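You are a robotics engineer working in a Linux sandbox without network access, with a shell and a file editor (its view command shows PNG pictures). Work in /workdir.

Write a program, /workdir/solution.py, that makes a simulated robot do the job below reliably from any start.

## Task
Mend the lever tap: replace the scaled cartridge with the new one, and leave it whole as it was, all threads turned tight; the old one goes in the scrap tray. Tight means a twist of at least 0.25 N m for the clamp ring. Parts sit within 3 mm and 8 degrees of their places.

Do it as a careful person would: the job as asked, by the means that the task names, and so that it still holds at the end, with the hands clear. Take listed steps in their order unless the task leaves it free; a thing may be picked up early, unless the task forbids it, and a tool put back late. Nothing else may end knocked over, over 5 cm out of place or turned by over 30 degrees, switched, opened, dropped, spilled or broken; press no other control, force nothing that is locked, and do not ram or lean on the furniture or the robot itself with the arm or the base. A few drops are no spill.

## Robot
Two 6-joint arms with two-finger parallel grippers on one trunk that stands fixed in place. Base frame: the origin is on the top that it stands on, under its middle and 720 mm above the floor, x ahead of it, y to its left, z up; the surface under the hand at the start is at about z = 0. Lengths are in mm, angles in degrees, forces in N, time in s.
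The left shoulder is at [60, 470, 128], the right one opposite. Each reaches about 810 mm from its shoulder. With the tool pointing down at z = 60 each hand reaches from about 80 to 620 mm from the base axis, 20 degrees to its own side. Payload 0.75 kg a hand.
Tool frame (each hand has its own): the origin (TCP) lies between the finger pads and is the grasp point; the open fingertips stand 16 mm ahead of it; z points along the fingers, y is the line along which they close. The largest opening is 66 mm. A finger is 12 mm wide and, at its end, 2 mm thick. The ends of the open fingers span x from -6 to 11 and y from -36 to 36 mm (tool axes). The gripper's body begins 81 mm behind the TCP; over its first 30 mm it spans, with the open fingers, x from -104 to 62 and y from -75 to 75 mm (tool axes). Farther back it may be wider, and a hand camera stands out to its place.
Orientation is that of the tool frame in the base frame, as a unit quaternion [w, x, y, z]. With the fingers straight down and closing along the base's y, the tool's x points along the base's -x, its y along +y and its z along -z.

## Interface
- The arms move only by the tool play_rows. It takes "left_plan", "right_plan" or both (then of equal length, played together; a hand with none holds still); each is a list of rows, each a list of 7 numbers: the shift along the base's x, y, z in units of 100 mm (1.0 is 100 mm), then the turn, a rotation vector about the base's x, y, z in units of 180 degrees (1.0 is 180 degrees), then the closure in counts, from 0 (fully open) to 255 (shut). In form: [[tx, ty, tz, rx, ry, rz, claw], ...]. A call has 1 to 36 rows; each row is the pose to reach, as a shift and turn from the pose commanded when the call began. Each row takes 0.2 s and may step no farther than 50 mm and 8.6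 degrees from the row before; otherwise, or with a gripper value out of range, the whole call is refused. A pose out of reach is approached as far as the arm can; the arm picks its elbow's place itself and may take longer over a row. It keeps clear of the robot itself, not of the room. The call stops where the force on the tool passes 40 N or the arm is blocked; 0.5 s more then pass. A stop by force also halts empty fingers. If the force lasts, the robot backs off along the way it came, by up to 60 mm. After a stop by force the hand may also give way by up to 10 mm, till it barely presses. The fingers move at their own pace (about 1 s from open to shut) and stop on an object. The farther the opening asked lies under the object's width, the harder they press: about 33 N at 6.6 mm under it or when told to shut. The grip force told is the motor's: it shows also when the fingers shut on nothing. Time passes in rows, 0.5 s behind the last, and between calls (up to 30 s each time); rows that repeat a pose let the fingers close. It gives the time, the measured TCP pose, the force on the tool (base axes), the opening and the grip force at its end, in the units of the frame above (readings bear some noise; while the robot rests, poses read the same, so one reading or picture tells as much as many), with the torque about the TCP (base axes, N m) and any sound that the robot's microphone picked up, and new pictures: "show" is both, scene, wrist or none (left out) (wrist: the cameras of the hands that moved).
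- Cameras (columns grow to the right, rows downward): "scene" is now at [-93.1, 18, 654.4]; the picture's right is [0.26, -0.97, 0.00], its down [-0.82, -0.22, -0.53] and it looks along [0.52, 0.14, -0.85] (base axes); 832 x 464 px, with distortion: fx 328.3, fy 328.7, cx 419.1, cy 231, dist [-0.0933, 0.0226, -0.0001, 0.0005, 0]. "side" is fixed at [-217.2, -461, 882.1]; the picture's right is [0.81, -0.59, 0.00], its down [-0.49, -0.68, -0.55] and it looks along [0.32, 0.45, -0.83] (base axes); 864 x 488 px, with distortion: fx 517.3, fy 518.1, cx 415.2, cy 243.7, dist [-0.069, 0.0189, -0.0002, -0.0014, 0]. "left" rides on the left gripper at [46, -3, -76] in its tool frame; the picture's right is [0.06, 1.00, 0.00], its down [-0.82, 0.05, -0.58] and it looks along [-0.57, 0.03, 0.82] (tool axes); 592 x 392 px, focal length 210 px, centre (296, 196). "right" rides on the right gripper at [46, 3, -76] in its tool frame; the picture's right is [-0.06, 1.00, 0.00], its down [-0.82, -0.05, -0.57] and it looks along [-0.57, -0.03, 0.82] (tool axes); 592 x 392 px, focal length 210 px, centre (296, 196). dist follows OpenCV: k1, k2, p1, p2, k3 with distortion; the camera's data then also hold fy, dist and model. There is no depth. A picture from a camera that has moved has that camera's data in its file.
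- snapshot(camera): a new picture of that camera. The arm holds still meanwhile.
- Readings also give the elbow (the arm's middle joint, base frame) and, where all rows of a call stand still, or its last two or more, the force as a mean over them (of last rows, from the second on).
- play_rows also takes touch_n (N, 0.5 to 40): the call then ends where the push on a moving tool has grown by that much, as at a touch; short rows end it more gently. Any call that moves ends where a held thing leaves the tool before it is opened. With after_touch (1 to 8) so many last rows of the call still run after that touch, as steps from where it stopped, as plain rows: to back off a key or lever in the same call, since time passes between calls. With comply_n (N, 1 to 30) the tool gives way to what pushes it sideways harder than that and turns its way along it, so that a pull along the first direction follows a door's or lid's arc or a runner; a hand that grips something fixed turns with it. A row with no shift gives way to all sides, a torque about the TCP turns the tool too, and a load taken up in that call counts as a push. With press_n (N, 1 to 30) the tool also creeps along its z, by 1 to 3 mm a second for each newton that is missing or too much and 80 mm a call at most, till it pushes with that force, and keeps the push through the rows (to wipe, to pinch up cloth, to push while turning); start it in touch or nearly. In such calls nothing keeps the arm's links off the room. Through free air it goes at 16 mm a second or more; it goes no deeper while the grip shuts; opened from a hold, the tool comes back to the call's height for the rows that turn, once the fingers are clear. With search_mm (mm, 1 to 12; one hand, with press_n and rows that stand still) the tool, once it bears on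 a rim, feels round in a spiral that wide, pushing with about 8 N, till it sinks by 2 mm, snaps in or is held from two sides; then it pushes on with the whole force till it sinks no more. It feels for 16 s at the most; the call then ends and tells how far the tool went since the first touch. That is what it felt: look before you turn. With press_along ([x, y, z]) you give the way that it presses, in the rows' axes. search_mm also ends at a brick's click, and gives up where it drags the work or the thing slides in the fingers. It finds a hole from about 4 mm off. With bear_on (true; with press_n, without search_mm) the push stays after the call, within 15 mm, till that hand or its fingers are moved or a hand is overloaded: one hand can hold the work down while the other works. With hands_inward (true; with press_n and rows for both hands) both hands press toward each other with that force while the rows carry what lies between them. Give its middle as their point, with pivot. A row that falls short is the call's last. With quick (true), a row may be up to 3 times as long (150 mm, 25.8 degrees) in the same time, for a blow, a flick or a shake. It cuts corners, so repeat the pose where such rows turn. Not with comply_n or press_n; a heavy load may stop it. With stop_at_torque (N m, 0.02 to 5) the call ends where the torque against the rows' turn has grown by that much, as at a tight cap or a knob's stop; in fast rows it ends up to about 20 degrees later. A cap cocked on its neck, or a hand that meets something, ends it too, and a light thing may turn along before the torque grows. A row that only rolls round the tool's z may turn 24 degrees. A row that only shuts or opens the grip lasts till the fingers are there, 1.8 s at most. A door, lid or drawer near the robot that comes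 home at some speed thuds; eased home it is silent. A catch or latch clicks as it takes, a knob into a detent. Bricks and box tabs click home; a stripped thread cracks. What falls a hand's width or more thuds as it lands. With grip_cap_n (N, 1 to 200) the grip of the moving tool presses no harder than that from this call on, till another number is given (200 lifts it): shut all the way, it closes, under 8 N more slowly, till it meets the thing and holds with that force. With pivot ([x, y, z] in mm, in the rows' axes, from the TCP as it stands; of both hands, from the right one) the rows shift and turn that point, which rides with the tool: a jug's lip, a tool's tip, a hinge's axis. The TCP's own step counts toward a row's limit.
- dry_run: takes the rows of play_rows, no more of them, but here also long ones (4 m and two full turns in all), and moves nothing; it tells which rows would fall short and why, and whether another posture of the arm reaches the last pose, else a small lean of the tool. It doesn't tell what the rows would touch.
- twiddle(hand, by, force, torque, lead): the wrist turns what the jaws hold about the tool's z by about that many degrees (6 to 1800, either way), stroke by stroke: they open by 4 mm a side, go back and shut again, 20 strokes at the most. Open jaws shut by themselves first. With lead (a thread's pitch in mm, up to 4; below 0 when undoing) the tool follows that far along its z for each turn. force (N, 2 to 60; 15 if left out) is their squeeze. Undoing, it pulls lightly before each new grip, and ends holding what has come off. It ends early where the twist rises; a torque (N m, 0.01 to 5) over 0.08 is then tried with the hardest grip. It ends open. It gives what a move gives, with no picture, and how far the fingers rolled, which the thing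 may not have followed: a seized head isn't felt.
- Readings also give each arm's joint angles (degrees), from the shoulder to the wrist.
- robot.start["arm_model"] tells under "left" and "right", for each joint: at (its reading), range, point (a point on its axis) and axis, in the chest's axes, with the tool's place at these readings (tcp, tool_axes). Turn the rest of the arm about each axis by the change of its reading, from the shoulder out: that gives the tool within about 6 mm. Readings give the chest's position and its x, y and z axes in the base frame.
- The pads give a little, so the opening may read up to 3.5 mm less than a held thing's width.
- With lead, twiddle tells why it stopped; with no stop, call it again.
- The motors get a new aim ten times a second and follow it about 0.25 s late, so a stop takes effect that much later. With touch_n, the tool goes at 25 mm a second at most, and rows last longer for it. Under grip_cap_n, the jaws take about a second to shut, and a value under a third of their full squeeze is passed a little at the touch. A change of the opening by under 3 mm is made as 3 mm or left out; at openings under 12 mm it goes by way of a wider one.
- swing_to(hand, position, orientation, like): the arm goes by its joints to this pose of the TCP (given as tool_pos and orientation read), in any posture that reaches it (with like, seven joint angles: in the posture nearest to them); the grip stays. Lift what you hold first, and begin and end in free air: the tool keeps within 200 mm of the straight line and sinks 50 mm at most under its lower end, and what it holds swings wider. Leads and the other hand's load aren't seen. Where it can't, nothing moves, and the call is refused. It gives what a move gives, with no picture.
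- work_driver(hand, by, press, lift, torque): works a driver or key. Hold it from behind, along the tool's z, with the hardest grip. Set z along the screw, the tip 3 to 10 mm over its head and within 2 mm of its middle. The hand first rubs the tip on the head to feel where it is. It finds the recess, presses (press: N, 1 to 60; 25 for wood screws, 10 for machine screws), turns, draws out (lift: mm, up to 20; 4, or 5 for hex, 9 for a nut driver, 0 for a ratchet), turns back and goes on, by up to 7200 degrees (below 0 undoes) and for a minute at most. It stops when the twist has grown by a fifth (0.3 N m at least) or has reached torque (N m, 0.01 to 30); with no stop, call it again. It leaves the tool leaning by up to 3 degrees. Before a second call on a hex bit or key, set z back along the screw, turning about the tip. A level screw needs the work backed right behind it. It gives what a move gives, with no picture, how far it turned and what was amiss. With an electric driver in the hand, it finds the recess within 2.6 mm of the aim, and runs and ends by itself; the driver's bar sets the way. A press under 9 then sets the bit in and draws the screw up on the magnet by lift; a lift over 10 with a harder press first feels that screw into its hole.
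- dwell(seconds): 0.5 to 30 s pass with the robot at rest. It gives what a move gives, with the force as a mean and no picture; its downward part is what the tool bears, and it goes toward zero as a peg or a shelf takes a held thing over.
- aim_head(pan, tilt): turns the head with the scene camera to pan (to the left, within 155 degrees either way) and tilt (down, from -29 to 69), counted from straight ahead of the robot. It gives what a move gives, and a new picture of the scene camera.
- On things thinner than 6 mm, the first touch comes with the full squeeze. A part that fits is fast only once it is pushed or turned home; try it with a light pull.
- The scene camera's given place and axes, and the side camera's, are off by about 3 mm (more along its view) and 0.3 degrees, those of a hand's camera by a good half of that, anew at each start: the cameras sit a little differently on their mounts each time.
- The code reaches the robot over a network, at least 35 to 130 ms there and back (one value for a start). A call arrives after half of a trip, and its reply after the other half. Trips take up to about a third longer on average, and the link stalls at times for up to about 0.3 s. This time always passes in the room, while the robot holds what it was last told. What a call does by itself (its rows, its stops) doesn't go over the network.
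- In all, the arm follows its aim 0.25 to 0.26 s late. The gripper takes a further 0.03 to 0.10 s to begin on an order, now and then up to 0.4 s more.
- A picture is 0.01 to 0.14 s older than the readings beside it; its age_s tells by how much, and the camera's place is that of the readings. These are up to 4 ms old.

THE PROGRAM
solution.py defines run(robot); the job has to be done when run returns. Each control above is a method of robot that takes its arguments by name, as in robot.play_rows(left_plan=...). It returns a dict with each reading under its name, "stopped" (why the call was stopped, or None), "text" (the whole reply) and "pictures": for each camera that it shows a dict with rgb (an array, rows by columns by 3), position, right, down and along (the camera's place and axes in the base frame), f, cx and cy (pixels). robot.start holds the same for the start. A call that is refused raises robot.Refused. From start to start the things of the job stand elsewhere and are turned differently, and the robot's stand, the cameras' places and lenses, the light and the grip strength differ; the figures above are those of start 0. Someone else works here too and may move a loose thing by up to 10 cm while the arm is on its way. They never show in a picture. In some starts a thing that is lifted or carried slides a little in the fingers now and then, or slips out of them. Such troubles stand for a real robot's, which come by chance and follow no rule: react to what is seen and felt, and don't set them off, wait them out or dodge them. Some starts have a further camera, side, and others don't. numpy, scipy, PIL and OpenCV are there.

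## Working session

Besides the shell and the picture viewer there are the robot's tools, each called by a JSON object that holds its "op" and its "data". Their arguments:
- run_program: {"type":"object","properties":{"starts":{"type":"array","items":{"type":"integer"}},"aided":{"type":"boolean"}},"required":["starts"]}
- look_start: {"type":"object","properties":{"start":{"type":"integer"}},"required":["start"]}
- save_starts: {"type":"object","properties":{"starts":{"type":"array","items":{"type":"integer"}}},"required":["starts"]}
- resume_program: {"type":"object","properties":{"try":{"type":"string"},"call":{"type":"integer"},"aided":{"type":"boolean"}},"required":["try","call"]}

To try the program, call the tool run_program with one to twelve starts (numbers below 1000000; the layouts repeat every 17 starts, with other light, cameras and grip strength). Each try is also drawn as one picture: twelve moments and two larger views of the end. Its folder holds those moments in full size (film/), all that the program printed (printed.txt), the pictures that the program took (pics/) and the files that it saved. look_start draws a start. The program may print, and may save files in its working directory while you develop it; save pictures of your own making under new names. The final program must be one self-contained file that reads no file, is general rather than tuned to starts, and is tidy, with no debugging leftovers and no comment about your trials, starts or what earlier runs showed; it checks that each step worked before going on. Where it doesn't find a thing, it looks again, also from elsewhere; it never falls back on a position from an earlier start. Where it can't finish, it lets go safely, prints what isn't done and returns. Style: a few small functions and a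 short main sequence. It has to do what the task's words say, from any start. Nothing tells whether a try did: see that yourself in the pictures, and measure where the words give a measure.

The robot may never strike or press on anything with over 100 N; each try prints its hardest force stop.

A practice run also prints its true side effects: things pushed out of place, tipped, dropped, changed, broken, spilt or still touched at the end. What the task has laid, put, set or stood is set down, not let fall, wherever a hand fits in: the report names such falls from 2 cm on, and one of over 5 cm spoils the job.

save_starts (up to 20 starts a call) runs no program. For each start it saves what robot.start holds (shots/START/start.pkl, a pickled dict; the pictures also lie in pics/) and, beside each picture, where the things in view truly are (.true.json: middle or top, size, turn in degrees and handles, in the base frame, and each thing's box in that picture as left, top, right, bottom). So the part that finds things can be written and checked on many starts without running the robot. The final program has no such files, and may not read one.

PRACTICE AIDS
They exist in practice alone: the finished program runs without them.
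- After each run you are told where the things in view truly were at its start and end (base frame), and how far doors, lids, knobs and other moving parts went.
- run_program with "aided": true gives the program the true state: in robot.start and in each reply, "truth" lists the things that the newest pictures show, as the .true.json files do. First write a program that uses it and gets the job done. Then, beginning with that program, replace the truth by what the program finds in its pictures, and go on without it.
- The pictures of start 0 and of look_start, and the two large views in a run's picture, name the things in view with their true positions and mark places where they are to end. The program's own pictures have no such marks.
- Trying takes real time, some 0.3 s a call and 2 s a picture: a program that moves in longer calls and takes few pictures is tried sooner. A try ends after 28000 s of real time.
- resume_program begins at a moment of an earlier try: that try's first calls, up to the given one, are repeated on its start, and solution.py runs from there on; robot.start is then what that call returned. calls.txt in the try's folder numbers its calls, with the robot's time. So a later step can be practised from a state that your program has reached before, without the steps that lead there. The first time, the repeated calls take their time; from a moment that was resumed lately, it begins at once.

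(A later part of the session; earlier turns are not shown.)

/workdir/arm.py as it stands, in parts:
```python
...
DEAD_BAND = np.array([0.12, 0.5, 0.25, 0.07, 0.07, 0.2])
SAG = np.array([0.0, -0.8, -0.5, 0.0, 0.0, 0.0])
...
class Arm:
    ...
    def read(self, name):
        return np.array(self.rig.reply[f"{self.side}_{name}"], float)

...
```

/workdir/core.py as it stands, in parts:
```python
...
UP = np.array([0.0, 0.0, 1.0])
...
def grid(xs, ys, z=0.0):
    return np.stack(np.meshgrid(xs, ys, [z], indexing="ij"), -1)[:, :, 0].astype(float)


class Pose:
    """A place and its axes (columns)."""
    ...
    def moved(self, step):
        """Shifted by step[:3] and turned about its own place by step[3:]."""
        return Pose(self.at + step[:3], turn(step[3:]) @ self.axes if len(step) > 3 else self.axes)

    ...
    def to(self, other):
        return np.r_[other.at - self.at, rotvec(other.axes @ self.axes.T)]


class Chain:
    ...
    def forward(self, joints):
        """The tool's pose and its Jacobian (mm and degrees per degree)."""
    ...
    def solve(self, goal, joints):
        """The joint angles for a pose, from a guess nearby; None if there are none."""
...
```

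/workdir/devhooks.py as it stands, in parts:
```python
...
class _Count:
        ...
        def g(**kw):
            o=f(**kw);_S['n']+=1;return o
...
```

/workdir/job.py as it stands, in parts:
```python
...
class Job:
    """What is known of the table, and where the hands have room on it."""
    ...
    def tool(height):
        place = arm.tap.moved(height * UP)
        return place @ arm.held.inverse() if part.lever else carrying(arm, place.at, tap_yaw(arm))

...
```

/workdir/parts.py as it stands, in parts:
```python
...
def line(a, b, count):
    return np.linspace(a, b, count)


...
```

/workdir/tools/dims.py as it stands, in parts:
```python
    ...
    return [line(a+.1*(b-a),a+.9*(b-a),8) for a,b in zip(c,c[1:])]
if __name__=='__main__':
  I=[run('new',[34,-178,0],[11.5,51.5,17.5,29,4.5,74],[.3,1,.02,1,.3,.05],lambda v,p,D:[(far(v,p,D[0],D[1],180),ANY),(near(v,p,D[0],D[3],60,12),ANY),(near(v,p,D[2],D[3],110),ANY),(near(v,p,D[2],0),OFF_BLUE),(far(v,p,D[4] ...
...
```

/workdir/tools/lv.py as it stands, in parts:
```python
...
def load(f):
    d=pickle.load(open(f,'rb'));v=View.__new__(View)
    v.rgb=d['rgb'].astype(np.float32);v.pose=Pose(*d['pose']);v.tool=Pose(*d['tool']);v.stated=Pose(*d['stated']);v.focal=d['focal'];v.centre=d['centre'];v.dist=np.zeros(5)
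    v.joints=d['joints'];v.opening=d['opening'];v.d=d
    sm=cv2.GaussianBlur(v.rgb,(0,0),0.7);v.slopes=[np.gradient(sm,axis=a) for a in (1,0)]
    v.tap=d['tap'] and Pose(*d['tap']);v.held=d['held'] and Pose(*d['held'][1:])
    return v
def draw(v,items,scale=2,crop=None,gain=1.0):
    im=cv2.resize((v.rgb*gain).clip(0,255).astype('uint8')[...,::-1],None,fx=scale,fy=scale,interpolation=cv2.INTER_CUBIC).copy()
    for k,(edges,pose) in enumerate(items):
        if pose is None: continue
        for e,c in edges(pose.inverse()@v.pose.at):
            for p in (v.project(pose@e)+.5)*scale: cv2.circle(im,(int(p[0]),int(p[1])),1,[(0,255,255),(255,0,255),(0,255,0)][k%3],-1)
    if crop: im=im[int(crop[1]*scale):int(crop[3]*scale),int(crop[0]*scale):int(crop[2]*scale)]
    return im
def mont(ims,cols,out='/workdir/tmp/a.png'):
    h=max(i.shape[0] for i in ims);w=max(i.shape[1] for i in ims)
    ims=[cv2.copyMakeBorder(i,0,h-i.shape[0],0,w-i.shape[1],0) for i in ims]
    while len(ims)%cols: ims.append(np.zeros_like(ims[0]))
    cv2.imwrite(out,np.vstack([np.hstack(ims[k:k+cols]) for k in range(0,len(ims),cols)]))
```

```bash
cd /workdir && sed -n '/^29[2-9] /p;/^3[0-5][0-9] /p' runs/027_start30/trace.txt | cut -c1-110; grep "sink" runs/027_start30/log.txt | sed -n '/#30[2-9]/,/#36/p' | cut -c1-80 | head -30
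```

```text
293 r [128.3 32.7 138.8] [-0.2 -0.1] 89.35 F [1.8 11.8 1.5] Tz -0.09 o 47.7 33.5 
294 r [128.5 32.8 138.6] [-0.1 -0.0] 89.51 F [1.9 15.3 1.2] Tz -0.10 o 47.7 32.8 
295 r [127.6 32.4 141.4] [-0.4 0.2] 89.50 F [1.7 11.6 -0.6] Tz 0.06 o 47.7 32.8 
296 r [128.6 32.3 139.8] [-0.1 0.2] 89.51 F [1.3 6.8 1.1] Tz 0.08 o 47.7 33.1 
297 r [128.7 33.0 136.7] [0.0 0.5] 89.53 F [2.2 11.0 2.6] Tz 0.10 o 47.7 32.9 
298 r [128.0 31.3 137.6] [-0.2 0.1] 88.87 F [-0.7 -8.0 -3.4] Tz 0.10 o 47.7 33.6 
299 r [128.9 32.4 139.5] [0.0 0.3] 89.36 F [-1.8 -10.0 -3.4] Tz -0.12 o 47.7 32.8 
300 r [128.4 32.7 139.9] [-0.1 0.4] 89.35 F [1.1 -1.3 0.7] Tz -0.07 o 47.7 32.9 
301 r [127.8 32.6 139.8] [-0.1 0.4] 89.52 F [-0.4 -2.8 1.4] Tz -0.06 o 47.7 33.1 
302 r [127.9 32.9 134.9] [-0.1 0.5] 89.53 F [0.1 1.8 3.0] Tz -0.09 o 47.7 33.3 
303 r [127.7 34.0 133.6] [0.0 0.8] 89.46 F [1.8 7.8 10.3] Tz -0.09 o 47.7 33.0 
304 r [127.7 34.2 133.3] [0.0 1.0] 89.46 F [0.6 6.0 10.9] Tz -0.09 o 47.7 32.6 
305 r [127.4 33.9 133.3] [0.1 1.0] 89.87 F [-1.7 -8.2 1.2] Tz 0.05 o 47.7 32.8 
306 r [127.4 33.8 133.2] [0.1 1.0] 89.87 F [0.0 3.3 6.8] Tz 0.03 o 47.7 32.4 
307 r [127.3 33.4 133.2] [0.2 1.3] 89.87 F [-0.6 -2.0 3.4] Tz 0.02 o 47.7 33.0 
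308 r [127.3 33.4 133.2] [0.2 1.3] 89.87 F [0.8 -0.3 4.5] Tz 0.06 o 47.7 32.5 
309 r [127.5 33.4 133.2] [-0.2 1.0] 89.87 F [0.3 -2.8 2.4] Tz 0.04 o 47.7 32.7 
310 r [127.5 33.4 133.2] [-0.2 1.0] 89.87 F [0.5 -1.8 3.3] Tz 0.09 o 47.7 32.8 
311 r [127.6 32.9 133.1] [-0.1 1.0] 89.79 F [0.7 -2.6 2.0] Tz 0.11 o 47.7 33.0 
312 r [127.3 31.9 136.2] [-0.2 0.8] 89.70 F [-0.4 -9.2 -2.7] Tz 0.10 o 47.7 32.8 
313 r [127.6 32.5 165.1] [-0.1 -0.3] 89.42 F [-2.2 -13.5 -3.8] Tz 0.11 o 47.7 33.0 
315 r [127.9 32.5 168.1] [-0.5 4.8] 89.59 F [1.6 15.3 2.0] Tz -0.08 o 47.7 32.5 
316 r [128.8 32.3 146.1] [-0.2 5.3] 89.58 F [1.3 8.8 2.3] Tz 0.12 o 47.7 33.6 
317 r [129.6 30.4 140.0] [0.1 4.9] 89.27 F [0.1 0.3 0.4] Tz 0.04 o 47.7 33.0 
318 r [128.8 30.7 142.7] [-0.1 4.9] 89.26 F [-1.4 -11.6 -2.3] Tz -0.06 o 47.7 32.9 
319 r [127.7 32.2 138.7] [-0.2 5.0] 89.35 F [-0.7 -3.2 0.6] Tz -0.04 o 47.7 33.1 
320 r [126.9 32.5 137.6] [-0.3 5.0] 89.60 F [1.5 11.0 1.7] Tz -0.12 o 47.7 33.0 
321 r [127.2 32.0 137.3] [-0.3 4.9] 89.68 F [1.1 12.3 -0.1] Tz -0.04 o 47.7 33.4 
322 r [128.8 30.9 138.4] [-0.0 5.2] 89.60 F [0.3 8.1 -0.9] Tz 0.10 o 47.7 33.4 
323 r [128.4 30.5 140.8] [-0.2 5.0] 89.59 F [-1.3 -8.1 -1.4] Tz 0.09 o 47.7 33.1 
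324 r [128.4 31.5 139.3] [-0.2 4.9] 89.03 F [-1.5 -10.0 -2.0] Tz 0.13 o 47.7 32.3 
325 r [128.7 32.6 134.1] [-0.2 5.4] 88.89 F [1.2 8.6 7.9] Tz 0.10 o 47.7 32.6 
326 r [128.7 32.7 134.1] [-0.2 5.5] 88.89 F [0.2 -0.1 8.2] Tz -0.07 o 47.7 33.0 
327 r [128.7 32.8 133.8] [-0.3 5.8] 88.82 F [-0.1 -4.3 4.0] Tz 0.01 o 47.7 33.2 
328 r [128.7 32.8 133.8] [-0.3 5.8] 88.82 F [-0.1 -2.4 5.9] Tz 0.00 o 47.7 33.1 
329 r [128.7 33.0 133.7] [-0.0 6.1] 88.81 F [-0.5 -1.8 3.8] Tz 0.02 o 47.7 32.8 
330 r [128.7 33.0 133.7] [-0.0 6.1] 88.81 F [-0.2 -2.1 3.5] Tz 0.06 o 47.7 33.1 
331 r [128.5 32.6 133.7] [-0.2 6.1] 89.06 F [0.7 -0.5 2.9] Tz 0.07 o 47.7 33.3 
332 r [128.5 32.6 133.7] [-0.2 6.1] 89.06 F [-0.2 -0.6 2.7] Tz 0.09 o 47.7 33.3 
333 r [128.1 32.3 133.4] [-0.2 6.0] 89.06 F [0.1 0.6 3.1] Tz 0.09 o 47.7 32.5 
334 r [127.8 31.1 135.7] [-0.4 5.6] 89.06 F [-1.2 -9.0 -2.1] Tz -0.04 o 47.7 33.2 
335 r [129.4 32.7 166.8] [-0.0 4.5] 89.34 F [-1.8 -12.7 -3.4] Tz -0.11 o 47.7 33.5 
337 r [126.9 32.4 168.3] [-0.4 8.0] 89.41 F [1.2 14.5 1.8] Tz -0.09 o 47.7 32.9 
338 r [129.3 31.6 169.4] [-0.3 8.0] 89.41 F [0.7 11.9 1.4] Tz -0.09 o 47.7 33.5 
339 r [129.0 30.2 142.8] [-0.5 8.4] 89.42 F [0.4 4.7 2.2] Tz -0.07 o 47.7 33.0 
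340 r [130.3 29.8 143.1] [-0.1 8.1] 89.47 F [-0.6 -9.1 -1.8] Tz 0.09 o 47.7 32.8 
341 r [129.5 31.5 142.2] [-0.2 8.2] 89.48 F [-0.7 -11.5 -2.7] Tz 0.11 o 47.7 33.4 
342 r [129.3 30.4 136.5] [-0.2 8.0] 89.50 F [1.5 4.3 3.4] Tz 0.08 o 47.7 33.2 
343 r [128.1 30.7 138.6] [-0.3 8.0] 89.49 F [-1.0 -10.5 -2.3] Tz 0.14 o 47.7 33.4 
344 r [127.8 33.2 138.7] [-0.4 8.7] 89.26 F [0.0 5.9 3.0] Tz 0.11 o 47.7 33.0 
345 r [128.2 30.5 136.3] [-0.3 8.1] 89.58 F [0.2 7.3 1.3] Tz -0.12 o 47.7 32.3 
346 r [127.7 30.1 138.0] [-0.4 7.8] 89.66 F [-1.4 -9.8 -2.7] Tz 0.10 o 47.7 33.3 
347 r [128.5 30.6 138.8] [-0.3 8.0] 89.17 F [-0.5 -2.8 -2.1] Tz 0.10 o 47.7 32.2 
348 r [129.8 31.9 134.7] [-0.2 8.5] 88.94 F [0.1 2.7 3.1] Tz 0.02 o 47.7 32.8 
349 r [129.9 32.3 134.1] [-0.2 8.7] 88.95 F [1.1 6.1 8.1] Tz 0.01 o 47.7 32.9 
350 r [129.8 31.9 134.1] [-0.2 8.8] 88.95 F [-1.6 -8.4 0.0] Tz 0.04 o 47.7 33.0 
351 r [129.8 32.0 134.0] [-0.2 8.8] 88.95 F [0.6 6.1 8.2] Tz 0.01 o 47.7 32.9 
352 r [130.1 31.4 133.7] [-0.3 8.8] 89.28 F [1.0 1.6 3.6] Tz 0.09 o 47.7 33.0 
353 r [130.1 31.4 133.6] [-0.3 8.8] 89.20 F [1.1 4.0 8.1] Tz 0.10 o 47.7 33.3 
354 r [129.9 30.9 130.1] [-0.3 8.2] 89.20 F [0.7 4.2 2.9] Tz 0.06 o 47.7 33.4 
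355 r [129.8 30.5 125.5] [-0.3 8.2] 89.05 F [-1.3 -6.1 -0.1] Tz 0.01 o 47.7 33.2 
356 r [129.5 30.5 123.4] [-0.5 8.2] 89.07 F [-1.0 -0.6 5.1] Tz -0.02 o 47.7 33.0 
357 r [129.5 30.5 123.3] [-0.3 8.2] 89.06 F [0.0 -4.5 0.7] Tz 0.06 o 47.7 32.9 
358 r [128.7 30.5 123.4] [-0.5 8.2] 89.07 F [-1.0 -1.5 -0.4] Tz -0.02 o 65.7 0.0 
359 r [129.1 31.5 165.3] [-0.6 8.0] 89.35 F [0.5 0.6 -5.2] Tz 0.10 o 65.7 0.1 
#302 sink 11.70 11.09 [0.0 4.5 134.9] [0.1 1.8 3.0]
#303 sink 10.43 6.20 [-0.2 5.6 133.6] [1.8 7.8 10.3]
#304 sink 10.05 4.93 [-0.2 5.9 133.3] [0.6 6.0 10.9]
#306 sink 9.96 4.56 [-0.5 5.5 133.2] [0.0 3.3 6.8]
#308 sink 9.99 4.49 [-0.6 5.1 133.2] [0.8 -0.3 4.5]
#310 sink 9.94 4.44 [-0.4 5.1 133.2] [0.5 -1.8 3.3]
#325 sink 10.53 10.18 [0.8 4.2 134.1] [1.2 8.6 7.9]
#326 sink 10.44 5.03 [0.8 4.3 134.1] [0.2 -0.1 8.2]
#328 sink 10.15 4.65 [0.8 4.4 133.8] [-0.1 -2.4 5.9]
#330 sink 10.11 4.61 [0.8 4.6 133.7] [-0.2 -2.1 3.5]
#332 sink 10.10 4.60 [0.6 4.2 133.7] [-0.2 -0.6 2.7]
#348 sink 11.51 10.07 [1.9 3.6 134.7] [0.1 2.7 3.1]
#349 sink 10.94 6.01 [2.0 4.0 134.1] [1.1 6.1 8.1]
#351 sink 10.84 5.44 [1.9 3.7 134.0] [0.6 6.1 8.2]
#353 sink 10.44 5.04 [2.2 3.1 133.6] [1.1 4.0 8.1]
#355 sink 2.29 1.38 [1.9 2.1 125.5] [-1.3 -6.1 -0.1]
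#356 sink 0.17 -3.00 [1.6 2.1 123.4] [-1.0 -0.6 5.1]
#406 sink 16.06 14.85 [-0.1 4.4 156.4] [2.0 12.9 0.7]
#407 sink 13.18 10.56 [0.1 4.2 153.5] [1.8 6.1 -2.1]
#408 sink 13.28 7.68 [0.2 4.1 153.6] [2.1 8.5 1.0]
#410 sink 9.20 4.50 [0.1 4.4 149.5] [-0.1 -1.8 -0.4]
#412 sink 4.31 1.00 [-0.0 4.4 144.6] [1.2 6.6 1.5]
#413 sink 4.20 -1.19 [-0.0 4.4 144.5] [0.7 1.0 1.7]
#415 sink 1.91 -3.00 [0.1 4.3 142.2] [0.5 4.2 0.9]
```

```bash
cd /workdir && cat > tools/q.py <<'E'
from lv import *
R='/workdir/runs/027_start30/'
ims=[]
for n in (292,314,336):
    a=load(R+'v%d.pkl'%n);ims.append(draw(a,[(dome_edges,a.tool@a.held),(neck_edges,a.tap@Pose(67*UP))],3,(196,60,396,260)))
mont(ims,3)
E
cd tools && python3 q.py
```

```text
(no output)
```

View /workdir/tmp/a.png

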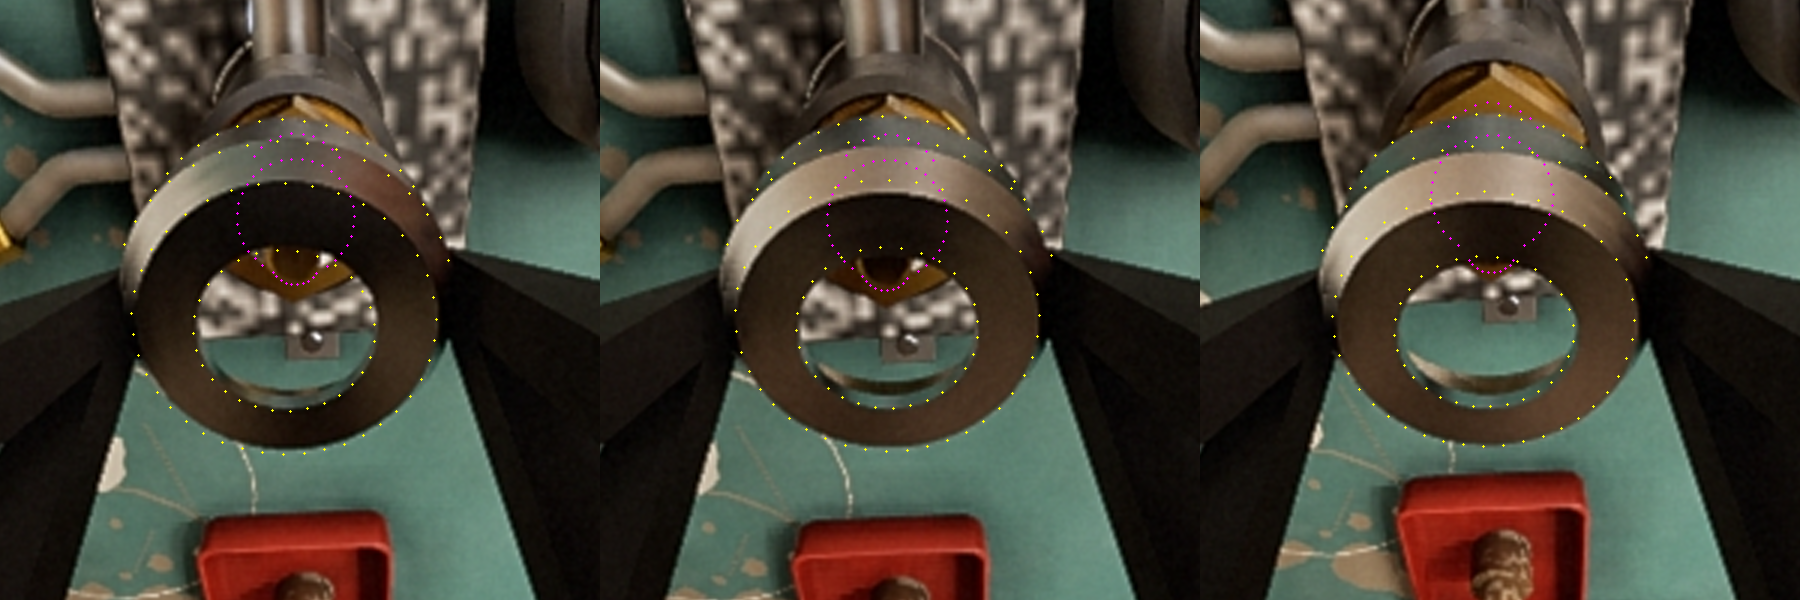

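```bash
cd /workdir && cat > tools/fr.py <<'E'
from lv import *
import glob
class X: Refused=Exception
x=X();x.start=pickle.load(open('/workdir/shots/0/start.pkl','rb'));job=Job(x)
def moves(d):
    f=open(d+'/moves.pkl','rb');L=[]
    while 1:
        try:L.append(pickle.load(f))
        except EOFError:return L
def tau(ch,m):
    t,J=ch.forward(m['q']);w=m['w']
    return np.degrees(J[:3].T@w[:3])/1000+J[3:].T@w[3:]
def table(run,side='right'):
    ch=getattr(job,side).chain;rows=[]
    for d in sorted(glob.glob(f'/workdir/runs/{run}_start*')):
        L=[m for m in moves(d) if m['side']==side]
        for a,b in zip(L,L[1:]):
            if 'stopped' in b['extra'] or 'reach' in b['extra'] or b['options'].get('touch_n'): continue
            ta,tb=tau(ch,a),tau(ch,b)
            c0=a['q']+SAG+a['slack']*DEAD_BAND
            c1=ch.solve(ch.forward(c0)[0].moved(b['steps'][-1]),b['q'])
            if c1 is None: continue
            rows.append(dict(s=int(d.split('start')[1]),n=b['n'],dc=c1-c0,dq=b['q']-a['q'],ta=ta,tb=tb,q=b['q'],z=ch.forward(b['q'])[0].at[2],size=np.abs(b['steps']).max(),sa=a['slack'],sb=b['slack'],part=b['part'],rows=len(b['steps'])))
    return rows
if __name__=='__main__':
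    import matplotlib;matplotlib.use('Agg');import matplotlib.pyplot as plt
    R=table('027');pickle.dump(R,open('/workdir/tmp/fr.pkl','wb'))
    R=[r for r in R if 0<r['size']<15];g=lambda k:np.array([r[k] for r in R])
    fig,ax=plt.subplots(3,6,figsize=(20,11))
    for j in range(6):
        ax[0,j].scatter((g('tb')-g('ta'))[:,j],(g('dc')-g('dq'))[:,j],c=g('s'),s=4)
        k=np.polyfit((g('tb')-g('ta'))[:,j],(g('dc')-g('dq'))[:,j],1);print(j,k[0].round(3).item(),np.std((g('dc')-g('dq'))[:,j]-np.polyval(k,(g('tb')-g('ta'))[:,j])).round(3).item())
        ax[1,j].scatter(g('dq')[:,j],g('tb')[:,j],c=g('s'),s=4);ax[1,j].set_xlim(-1.5,1.5)
        ax[2,j].scatter(g('dc')[:,j]+k[0]*g('ta')[:,j],g('dq')[:,j],c=g('s'),s=4);ax[2,j].set_xlim(-2,2);ax[2,j].set_ylim(-1.5,1.5);ax[2,j].grid()
    plt.tight_layout();plt.savefig('/workdir/tmp/a.png',dpi=90)
E
cd tools && python3 fr.py
```

```text
Traceback (most recent call last):
  File "/workdir/tools/fr.py", line 26, in <module>
    import matplotlib;matplotlib.use('Agg');import matplotlib.pyplot as plt
    ^^^^^^^^^^^^^^^^^
ModuleNotFoundError: No module named 'matplotlib'
```

View /workdir/tmp/a.png

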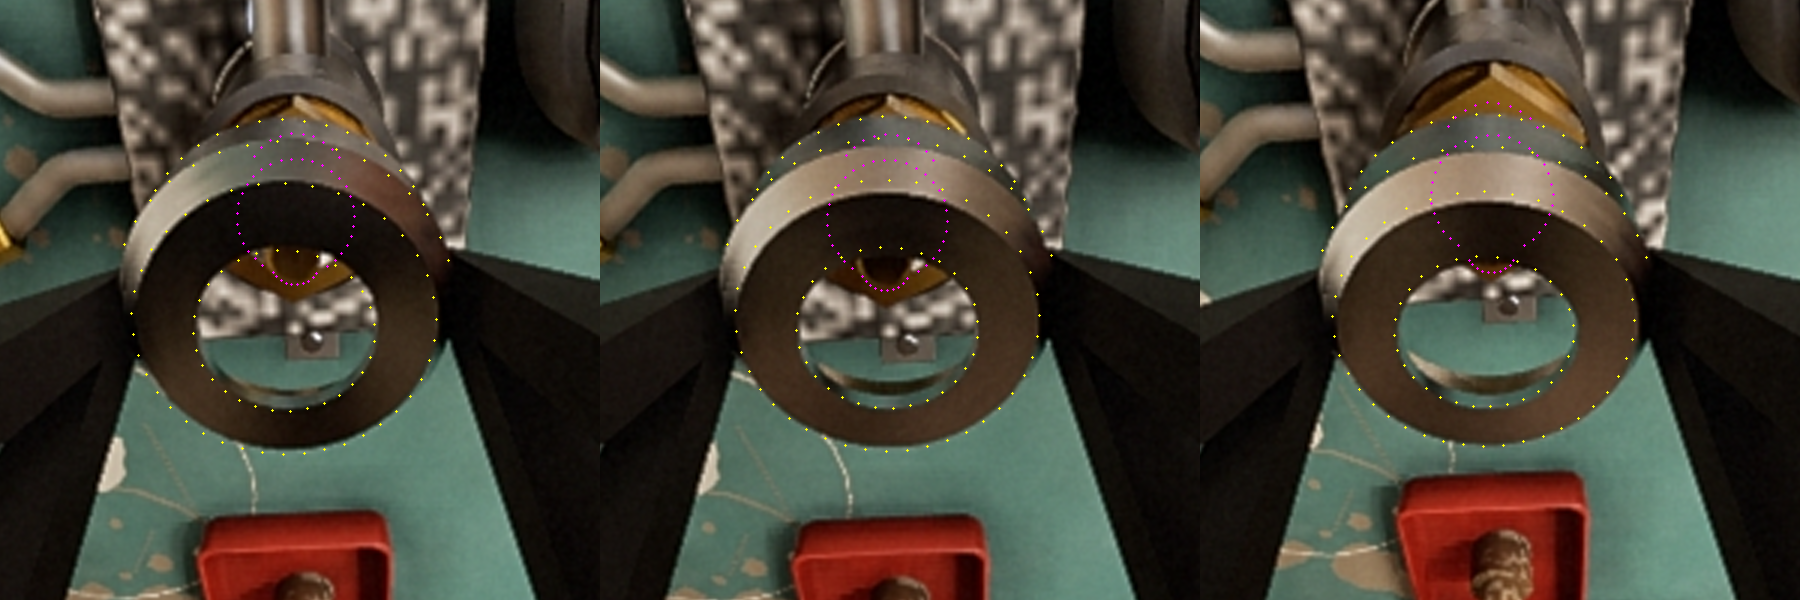

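```bash
cd /workdir && cat >> tools/lv.py <<'E'
PAL=[(200,0,0),(0,150,0),(0,0,220),(0,160,200),(180,0,180),(160,160,0),(0,0,0),(120,120,255),(120,200,120),(255,140,100),(100,100,100),(0,80,130)]
def scat(x,y,c=None,xl=None,yl=None,title='',S=300):
    x,y=np.array(x),np.array(y);xl=xl or tuple(np.percentile(x,[.3,99.7]));yl=yl or tuple(np.percentile(y,[.3,99.7]))
    im=np.full((S,S,3),255,'uint8');px=lambda a:int((a-xl[0])/(xl[1]-xl[0])*(S-1));py=lambda a:int((yl[1]-a)/(yl[1]-yl[0])*(S-1))
    cv2.line(im,(px(0),0),(px(0),S),(200,200,200));cv2.line(im,(0,py(0)),(S,py(0)),(200,200,200));cv2.rectangle(im,(0,0),(S-1,S-1),(0,0,0))
    for k in range(len(x)): cv2.circle(im,(px(x[k]),py(y[k])),1,PAL[int(c[k])%12] if c is not None else PAL[0],-1)
    cv2.putText(im,'%s x%.2f..%.2f y%.2f..%.2f'%(title,*xl,*yl),(3,12),0,.38,(0,0,0));return im
E
python3 - <<'E'
s=open('/workdir/tools/fr.py').read()
s=s[:s.index("if __name__")]+'''if __name__=='__main__':
    R=table('027');pickle.dump(R,open('/workdir/tmp/fr.pkl','wb'))
    R=[r for r in R if 0<r['size']<15];g=lambda k:np.array([r[k] for r in R]);A=[[],[],[]]
    for j in range(6):
        dt,dl=(g('tb')-g('ta'))[:,j],(g('dc')-g('dq'))[:,j]
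        k=np.polyfit(dt,dl,1);print(j,k[0].round(3).item(),np.std(dl-np.polyval(k,dt)).round(3).item())
        A[0].append(scat(dt,dl,g('s')));A[1].append(scat(g('dq')[:,j],g('tb')[:,j],g('s'),(-1.5,1.5)))
        A[2].append(scat(g('dc')[:,j]+k[0]*g('ta')[:,j],g('dq')[:,j],g('s'),(-2,2),(-1.5,1.5)))
    mont(sum(A,[]),6)
'''
open('/workdir/tools/fr.py','w').write(s)
E
cd tools && python3 fr.py
```

```text
0 -0.166 0.159
1 -0.097 0.516
2 -0.117 0.303
3 0.007 0.15
4 -0.001 0.274
5 -1.942 0.219
```

View /workdir/tmp/a.png

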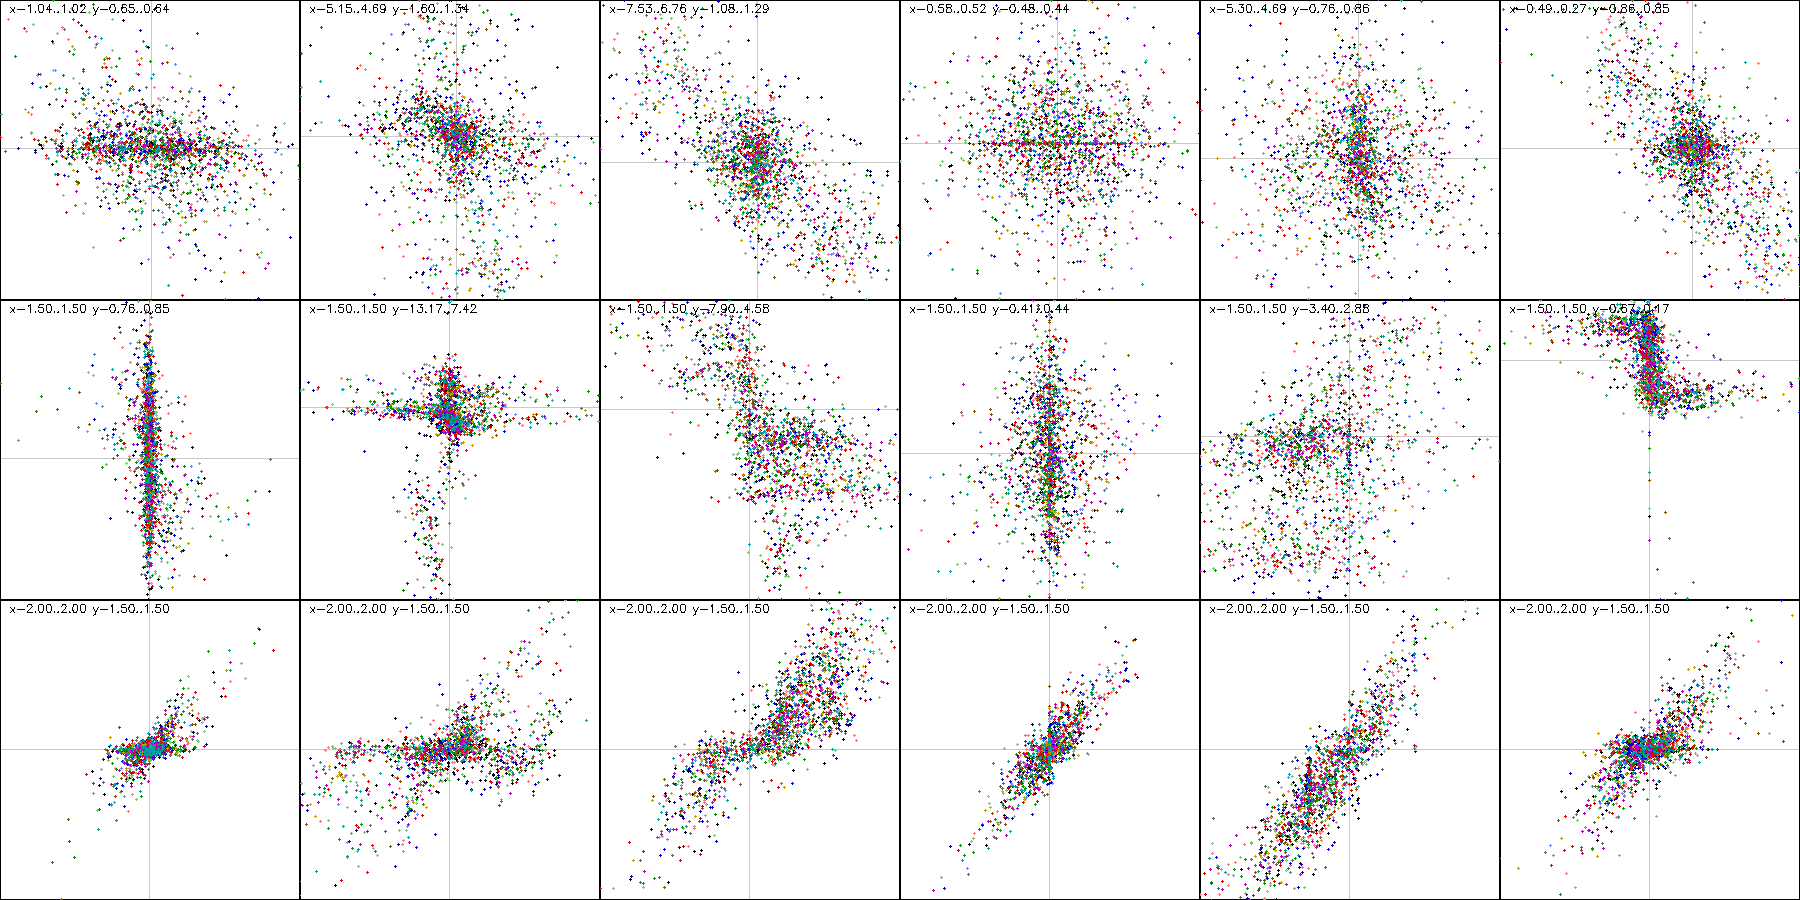

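```bash
cd /workdir && cat > tools/q.py <<'E'
from fr import *
np.set_printoptions(precision=2)
R=pickle.load(open('/workdir/tmp/fr.pkl','rb'));ch=job.right.chain
Z=[r for r in R if r['size']==0];g=lambda k,R:np.array([r[k] for r in R])
print(len(Z),np.percentile(np.abs(g('dq',Z)),[25,50,75,90],axis=0))
L=[m for m in moves('/workdir/runs/027_start30') if m['side']=='right']
for r in R:
    if r['s']==30 and (292<r['n']<303 or 315<r['n']<325): print(r['n'],r['rows'],'dc',r['dc'],'dq',r['dq'],'sl',r['sb'].round(1),'t',r['tb'].round(1))
print(ch.forward(r['q'])[1])
E
cd tools && python3 q.py
```

```text
740 [[0.02 0.02 0.03 0.04 0.08 0.03]
 [0.04 0.05 0.08 0.1  0.19 0.08]
 [0.08 0.12 0.2  0.18 0.38 0.19]
 [0.16 0.23 0.38 0.26 0.92 0.39]]
293 6 dc [ 0.02 -0.43  5.87  0.37 -6.   -0.54] dq [ 0.01 -0.04  5.77  0.27 -5.94 -0.09] sl [ 1.  -1.   1.   1.  -1.  -0.9] t [-0.2 -0.5 -2.9 -0.  -2.3  0.1]
294 2 dc [ 0.02 -0.38  0.08 -0.08 -0.05 -0.08] dq [ 0.01 -0.04  0.11 -0.07 -0.16 -0.15] sl [ 1.  -1.   1.   0.4 -1.  -1. ] t [-0.  -0.3 -3.5  0.1 -3.   0.1]
295 2 dc [ 0.01 -0.34 -0.14  0.05  0.2   0.32] dq [-0.01 -0.33  0.03  0.28  0.1  -0.02] sl [ 1.  -1.   0.6  0.8  0.3  0.1] t [-0.   0.4 -2.4 -0.  -2.4 -0.1]
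296 3 dc [ 0.03  0.27  0.64 -0.37 -0.73  0.28] dq [ 0.01 -0.01  0.32 -0.32 -0.36  0.02] sl [ 1.  -0.5  1.  -1.  -1.   1. ] t [-0.1 -0.4 -1.7  0.  -1.3 -0.1]
297 2 dc [ 0.01  0.37  0.22  0.13 -0.28  0.09] dq [ 0.02 -0.    0.6  -0.04 -0.84  0.01] sl [ 1.   0.1  1.  -0.1 -1.   1. ] t [-0.2 -1.1 -3.1 -0.1 -2.1 -0.1]
298 2 dc [-0.02  0.39 -0.88  0.19  0.71  0.08] dq [-0.02 -0.08 -0.03  0.19  0.54  0.62] sl [ 0.9  0.8 -1.   1.   1.   1. ] t [-0.1  1.5  2.7 -0.1  1.5 -0.1]
299 2 dc [ 0.03  0.24 -0.35 -0.14  0.03 -0.94] dq [ 0.    0.04 -0.44 -0.21  0.13 -0.47] sl [ 1.   1.  -1.   0.1  1.  -1. ] t [0.1 1.5 3.1 0.1 1.9 0.1]
300 2 dc [ 0.02  0.09  0.37  0.2  -0.19 -0.06] dq [ 0.02 -0.01 -0.06  0.09  0.    0.02] sl [ 1.   1.   0.1  1.  -0.3 -1. ] t [-0.7 -0.2  0.2 -0.3  0.4  0.1]
301 2 dc [-0.02  0.1   0.37  0.05 -0.15 -0.09] dq [ 0.07 -0.04  0.09 -0.   -0.05 -0.1 ] sl [ 0.9  1.   1.   1.  -1.  -1. ] t [-0.  -0.7  0.2 -0.1  0.6  0.1]
302 4 dc [ 0.    0.07  0.93  0.   -1.   -0.  ] dq [-0.02  0.    0.93  0.02 -1.09 -0.04] sl [ 0.9  1.   1.   1.  -1.  -1. ] t [-0.  -1.4 -1.2 -0.  -0.2  0.1]
316 6 dc [ 0.12  0.03  5.16 -0.42 -5.27  0.46] dq [-0.01 -0.23  4.59 -0.24 -4.89 -0.08] sl [-0.4 -0.7  1.  -1.  -1.   0.6] t [ 0.1 -0.9 -2.6  0.1 -1.7 -0.1]
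317 2 dc [ 0.16  0.9   0.55 -0.04 -0.37  0.28] dq [ 0.   -0.    1.15 -0.31 -0.79  0.33] sl [ 0.4  0.9  1.  -1.  -1.   1. ] t [ 0.  -0.3 -0.3 -0.1 -0.2 -0. ]
318 2 dc [ 0.13  0.2  -1.1   0.41  0.56 -0.43] dq [ 0.03  0.   -0.52  0.16  0.54  0.03] sl [ 1.   1.  -1.   1.   1.  -0.5] t [-0.2  0.9  3.2 -0.1  2.3  0.1]
319 4 dc [ 0.03  0.19  0.97  0.12 -0.89 -0.26] dq [ 0.11  0.32  0.24  0.09 -0.64  0.  ] sl [ 1.  1.  1.  1. -1. -1.] t [ 0.1 -0.2  0.6 -0.   0.7  0. ]
320 2 dc [-0.21 -0.92  0.23  0.02 -0.11 -0.16] dq [ 0.03  0.09  0.07  0.17 -0.13 -0.24] sl [-0.  -0.6  1.   1.  -1.  -1. ] t [-0.1 -0.7 -3.   0.  -2.2  0.1]
321 2 dc [-0.23 -0.42  0.16 -0.27  0.04  0.26] dq [-0.01 -0.04  0.12 -0.09 -0.01 -0.08] sl [-1.  -1.   1.  -0.8 -0.8 -0.1] t [ 0.2  0.1 -2.9  0.2 -2.6  0. ]
322 2 dc [-0.1  -0.17  0.04 -0.07  0.06  0.37] dq [-0.12 -0.43  0.49 -0.2  -0.34 -0.02] sl [-1.  -1.   1.  -1.  -0.4  1. ] t [ 0.5  0.4 -1.7  0.2 -1.7 -0.1]
323 2 dc [ 0.03  1.25 -0.95  0.27  0.47  0.17] dq [-0.02 -0.01 -0.45  0.14  0.64 -0.02] sl [-0.8  1.  -1.   0.8  1.   1. ] t [ 0.2  0.6  2.3 -0.1  1.7 -0.1]
324 3 dc [ 0.07  0.26 -0.01  0.02 -0.41  0.19] dq [-0.    0.31 -0.23  0.05 -0.01  0.55] sl [-0.5  1.  -1.   1.  -1.   1. ] t [ 0.2  1.   3.  -0.1  2.1 -0.1]
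[[-1.06  2.53 -2.11 -1.25 -3.24  0.  ]
 [ 3.15  1.05 -0.88  3.15 -1.29  0.  ]
 [ 0.   -3.31 -5.12 -0.22 -0.03 -0.  ]
 [ 0.   -0.38 -0.38  0.9  -0.37  0.03]
 [ 0.    0.92  0.92  0.37  0.93 -0.06]
 [ 1.    0.   -0.    0.23 -0.06 -1.  ]]
```

```bash
cd /workdir && cat > tools/q.py <<'E'
from fr import *
np.set_printoptions(precision=2)
R=pickle.load(open('/workdir/tmp/fr.pkl','rb'));ch=job.right.chain
Z=[r for r in R if r['size']==0 and r['z']>150 and not r['part']]
D=np.array([ch.forward(r['q']-r['dq'])[0].to(ch.forward(r['q'])[0]) for r in Z])
print(len(Z),np.percentile(np.abs(D),[25,50,75,90],axis=0),D.std(0),np.array([r['dq'] for r in Z]).std(0),np.corrcoef(np.array([r['dq'] for r in Z]).T))
print(D[:12]);print(np.array([r['dq'] for r in Z])[:12])
E
cd tools && python3 q.py; grep -n "orientation\|joint angles" /workdir/runs/00*/printed.txt | head -3; cat /workdir/tools/lag.py | head -30
```

```text
114 [[0.1  0.1  0.2  0.01 0.   0.  ]
 [0.3  0.3  0.6  0.09 0.08 0.  ]
 [0.5  0.6  1.87 0.24 0.16 0.08]
 [0.87 0.97 2.4  0.32 0.25 0.16]] [0.51 0.53 1.24 0.2  0.16 0.08] [0.13 0.12 0.25 0.14 0.22 0.11] [[ 1.    0.11  0.3  -0.54 -0.02  0.73]
 [ 0.11  1.   -0.37 -0.14  0.4   0.02]
 [ 0.3  -0.37  1.   -0.16 -0.7   0.16]
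 [-0.54 -0.14 -0.16  1.   -0.02 -0.45]
 [-0.02  0.4  -0.7  -0.02  1.    0.02]
 [ 0.73  0.02  0.16 -0.45  0.02  1.  ]]
[[ 0.1   1.2   2.2   0.57 -0.08 -0.  ]
 [-0.9  -0.4   0.8  -0.16  0.16 -0.  ]
 [ 1.2   0.    1.8   0.16 -0.16 -0.16]
 [ 0.2   0.1  -0.   -0.   -0.16  0.  ]
 [-0.7  -0.1   0.1   0.02  0.32 -0.01]
 [-0.3   0.   -1.4  -0.24  0.08  0.08]
 [ 0.4   0.3  -0.   -0.08 -0.08  0.  ]
 [-0.4  -0.2   0.1  -0.01  0.16 -0.  ]
 [ 1.   -1.2   0.3  -0.24 -0.24  0.01]
 [-0.1  -0.2   0.1  -0.16  0.16  0.08]
 [-0.3  -0.5  -0.5  -0.    0.    0.  ]
 [-0.2  -0.2  -1.1   0.16  0.    0.  ]]
[[ 0.01 -0.16 -0.16  0.   -0.25  0.01]
 [ 0.04  0.04 -0.21  0.14  0.35  0.05]
 [-0.23  0.14 -0.45  0.09  0.1  -0.04]
 [ 0.04  0.01 -0.02 -0.16 -0.01  0.04]
 [-0.05 -0.03  0.03  0.32  0.03 -0.03]
 [ 0.02  0.2  -0.07  0.05  0.12 -0.06]
 [-0.    0.15 -0.25 -0.09  0.17 -0.  ]
 [-0.02 -0.04  0.06  0.16  0.02  0.  ]
 [-0.02 -0.09  0.09 -0.28  0.2  -0.05]
 [-0.05  0.12 -0.22  0.14  0.28 -0.11]
 [ 0.02 -0.12  0.29 -0.   -0.16  0.03]
 [ 0.   -0.15  0.45  0.04 -0.45  0.01]]
/workdir/runs/002_start2/printed.txt:7:left_orientation: [0.0, -0.001, 1.0, 0.001]
/workdir/runs/002_start2/printed.txt:12:left_joint angles: [42.1, -18.1, 0.0, 94.9, -0.1, 103.3, 42.2]
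/workdir/runs/002_start2/printed.txt:15:right_orientation: [-0.008, 0.003, 1.0, 0.0]
import sys;sys.path.insert(0,'/workdir')
from lib0 import *
np.set_printoptions(precision=2,suppress=True,linewidth=160)
for run in ['008_start3','008_start6']:
    log=pickle.load(open(f'runs/{run}/log.pkl','rb'))
    st=log[0][2];K=Kin(st['arm_model']['right'])
    cp=np.array(st['right_tool_pos']);cR=DOWN
    qprev=np.delete(st['right_joint angles'],2);D=[]
    for name,kw,o in log[1:]:
        if 'right_plan' not in kw: continue
        r=np.array(kw['right_plan'][-1]);cp=cp+r[:3]*100;cR=Rot.from_rotvec(r[3:6]*np.pi).as_matrix()@cR
        q=np.delete(o['right_joint angles'],2)
        p,R,J=K.fk(q)
        pr=np.array(o['right_tool_pos']);Rr=q2R(o['right_orientation'])
        qr=K.ik(pr,Rr,q);qc=K.ik(cp,cR,q)
        W=np.r_[np.array(o['right_mean force'])*1e-3*180/np.pi,o['right_torque']]
        D.append(np.r_[qc-qr,q-qprev,J.T@W,o['right_mean force'],o['right_torque'],cp-pr,rv(cR@Rr.T)]);qprev=q
    D=np.array(D)
    for j in range(6):
        up=D[D[:,6+j]>0.25];dn=D[D[:,6+j]<-0.25]
        print(j,'up lag %.2f sd %.2f | dn lag %.2f sd %.2f '%(up[:,j].mean(),up[:,j].std(),dn[:,j].mean(),dn[:,j].std()),len(up),len(dn))
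    A=np.c_[D[:,:6],np.ones(len(D))]
    for nm,Y in (('tau',D[:,12:18]),('FT',D[:,18:24])):
        x=np.linalg.lstsq(A,Y,rcond=None)[0];print(nm);print(x.T,(A@x-Y).std(0))
    A=np.c_[D[:,18:24],np.ones(len(D))];Y=D[:,:6];x=np.linalg.lstsq(A,Y,rcond=None)[0];print('inverse',(A@x-Y).std(0))
```

```bash
cd /workdir && cat > tools/sinks.py <<'E'
import sys,glob,re
out={}
for d in sorted(glob.glob(f'/workdir/runs/{sys.argv[1]}_start*'),key=lambda d:int(d.split('start')[1])):
    s=int(d.split('start')[1]);cur=None;pn=0
    for l in open(d+'/log.txt'):
        w=l.split();n=int(w[0][1:])
        if w[1]=='entry': cur=[];out.setdefault(w[2],[]).append((s,cur));pn=n
        if w[1]=='sink':
            if n-pn>1: cur[-1]+='w'
            cur.append('%.0f'%float(w[2]));pn=n
for k,v in out.items():
    print(k)
    for s,c in v: print('  ',s,' '.join(c))
E
python3 tools/sinks.py 027
```

```text
new
   30 35 31 27 24 21 18 15 12 10 8 6 4 1 -0
   31 35 29 25 20 16 12 8 4 0
   32 33 28 26 25w 16 14 12 10 8 6 4 2 0
   33 35 31 26 22 19 16 12 8 4 0
   34 36 32 29 26 23 20 16 14 10 7 4 0
   35 33 31 28 25 23 22 20 18 16 14 13w 8 6 4 3 2 1
   36 34 29 25 24w 21 18 14 10 7 2 -1
   37 33 27 21 16 11 6 1 -1
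   38 34 26 21 16 11 5 -0
   39 34 30 25 17 12 9 7 3 -1
   40 36 33 29 26 22 20 18 16 13 11 9 7 5 3 1 1
   41 33 28 23 20 17 13 8 4 -0
clamp
   30 15 10 5 1
   31 19 16 15 14w 8 7w 4w 0
   32 18 18w 18w 18w 18
   32 15 12 10 7 5 2 -1
   34 20 16 13 11 8 6 2 -1
   35 20 15 12 9 5 2 -2
   36 17 14 11 7 4 1 -1
   37 15 12 9 5 2 -1
   38 18 15 11 8 6 4 2 -0
   40 18 14 11 7 2 -1
   41 19 17 15 13 11 10 7 5 2 1
dome
   30 12 10 10w 10w 10w 10
   30 11 10w 10w 10w 10
   30 12 11w 11w 10w 2 0
   31 12 9 8 8w 2 0
   32 9 4 2 1
   34 10 5 -0
   35 11 8 5 2 -0
   36 13 12w 5 2 0
   37 11 10w 1 -0
   38 11 10w 3 1
   40 10 7 3 -0
   41 10 7 3 -0
handle
   30 16 13 13w 9w 4 4w 2
   31 18 16 14 13w 10 8 6 4 2 1
   32 15 8 3 2 2
   34 14 9 3 0
   35 14 9 7 4 1 -0
   36 17 14 8 3 -1
   37 15 13 10 8 6 4 2 0
   38 15 11 8 5 2 -0
   40 15 10 8 5 3 2 1 1
   41 13 8 3 -1
```

```bash
cd /workdir && cat > tools/q.py <<'E'
from fr import *
import re,os
np.set_printoptions(precision=2)
A=[]
for d in sorted(glob.glob('/workdir/runs/027_start*')):
    E=[];names=[]
    for l in open(d+'/log.txt'):
        m=re.match(r'#(\d+) inspect (\D+) ([\d.]+) \[(.*)\]',l)
        if m and 'old' not in m[2] and float(m[3])>.57:
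            v=load(d+'/v%03d.pkl'%int(m[1]));E.append(v.tap.at+np.array(m[4].split(),float));names.append(m[2][:4])
    if len(E)==9: A.append(np.array(E)-np.array(E).mean(0)*[1,1,0]);N=names
A=np.array(A);print(len(A))
for k in range(9): print(N[k],A[:,k].mean(0),A[:,k].std(0),np.corrcoef(A[:,k,1],A[:,k,2]-A[:,:,2].mean(1))[0,1].round(2))
E
cd tools && python3 q.py
```

```text
10
hand [-0.04  0.19 -2.  ] [0.19 0.27 0.85] -0.29
dome [ 0.   -0.12 -0.5 ] [0.09 0.13 0.55] -0.49
clam [-0.13 -0.37  0.33] [0.15 0.25 0.77] -0.59
new  [ 0.05 -0.32  0.89] [0.21 0.31 0.34] -0.28
clam [-0.02  0.24  0.21] [0.15 0.3  0.23] -0.79
dome [ 0.05 -0.11  0.98] [0.15 0.28 0.64] -0.62
dome [-0.02 -0.06 -0.12] [0.19 0.13 0.53] 0.29
hand [ 0.13  0.33 -1.05] [0.17 0.2  0.6 ] -0.06
hand [-0.02  0.22 -2.11] [0.21 0.16 0.56] 0.21
```

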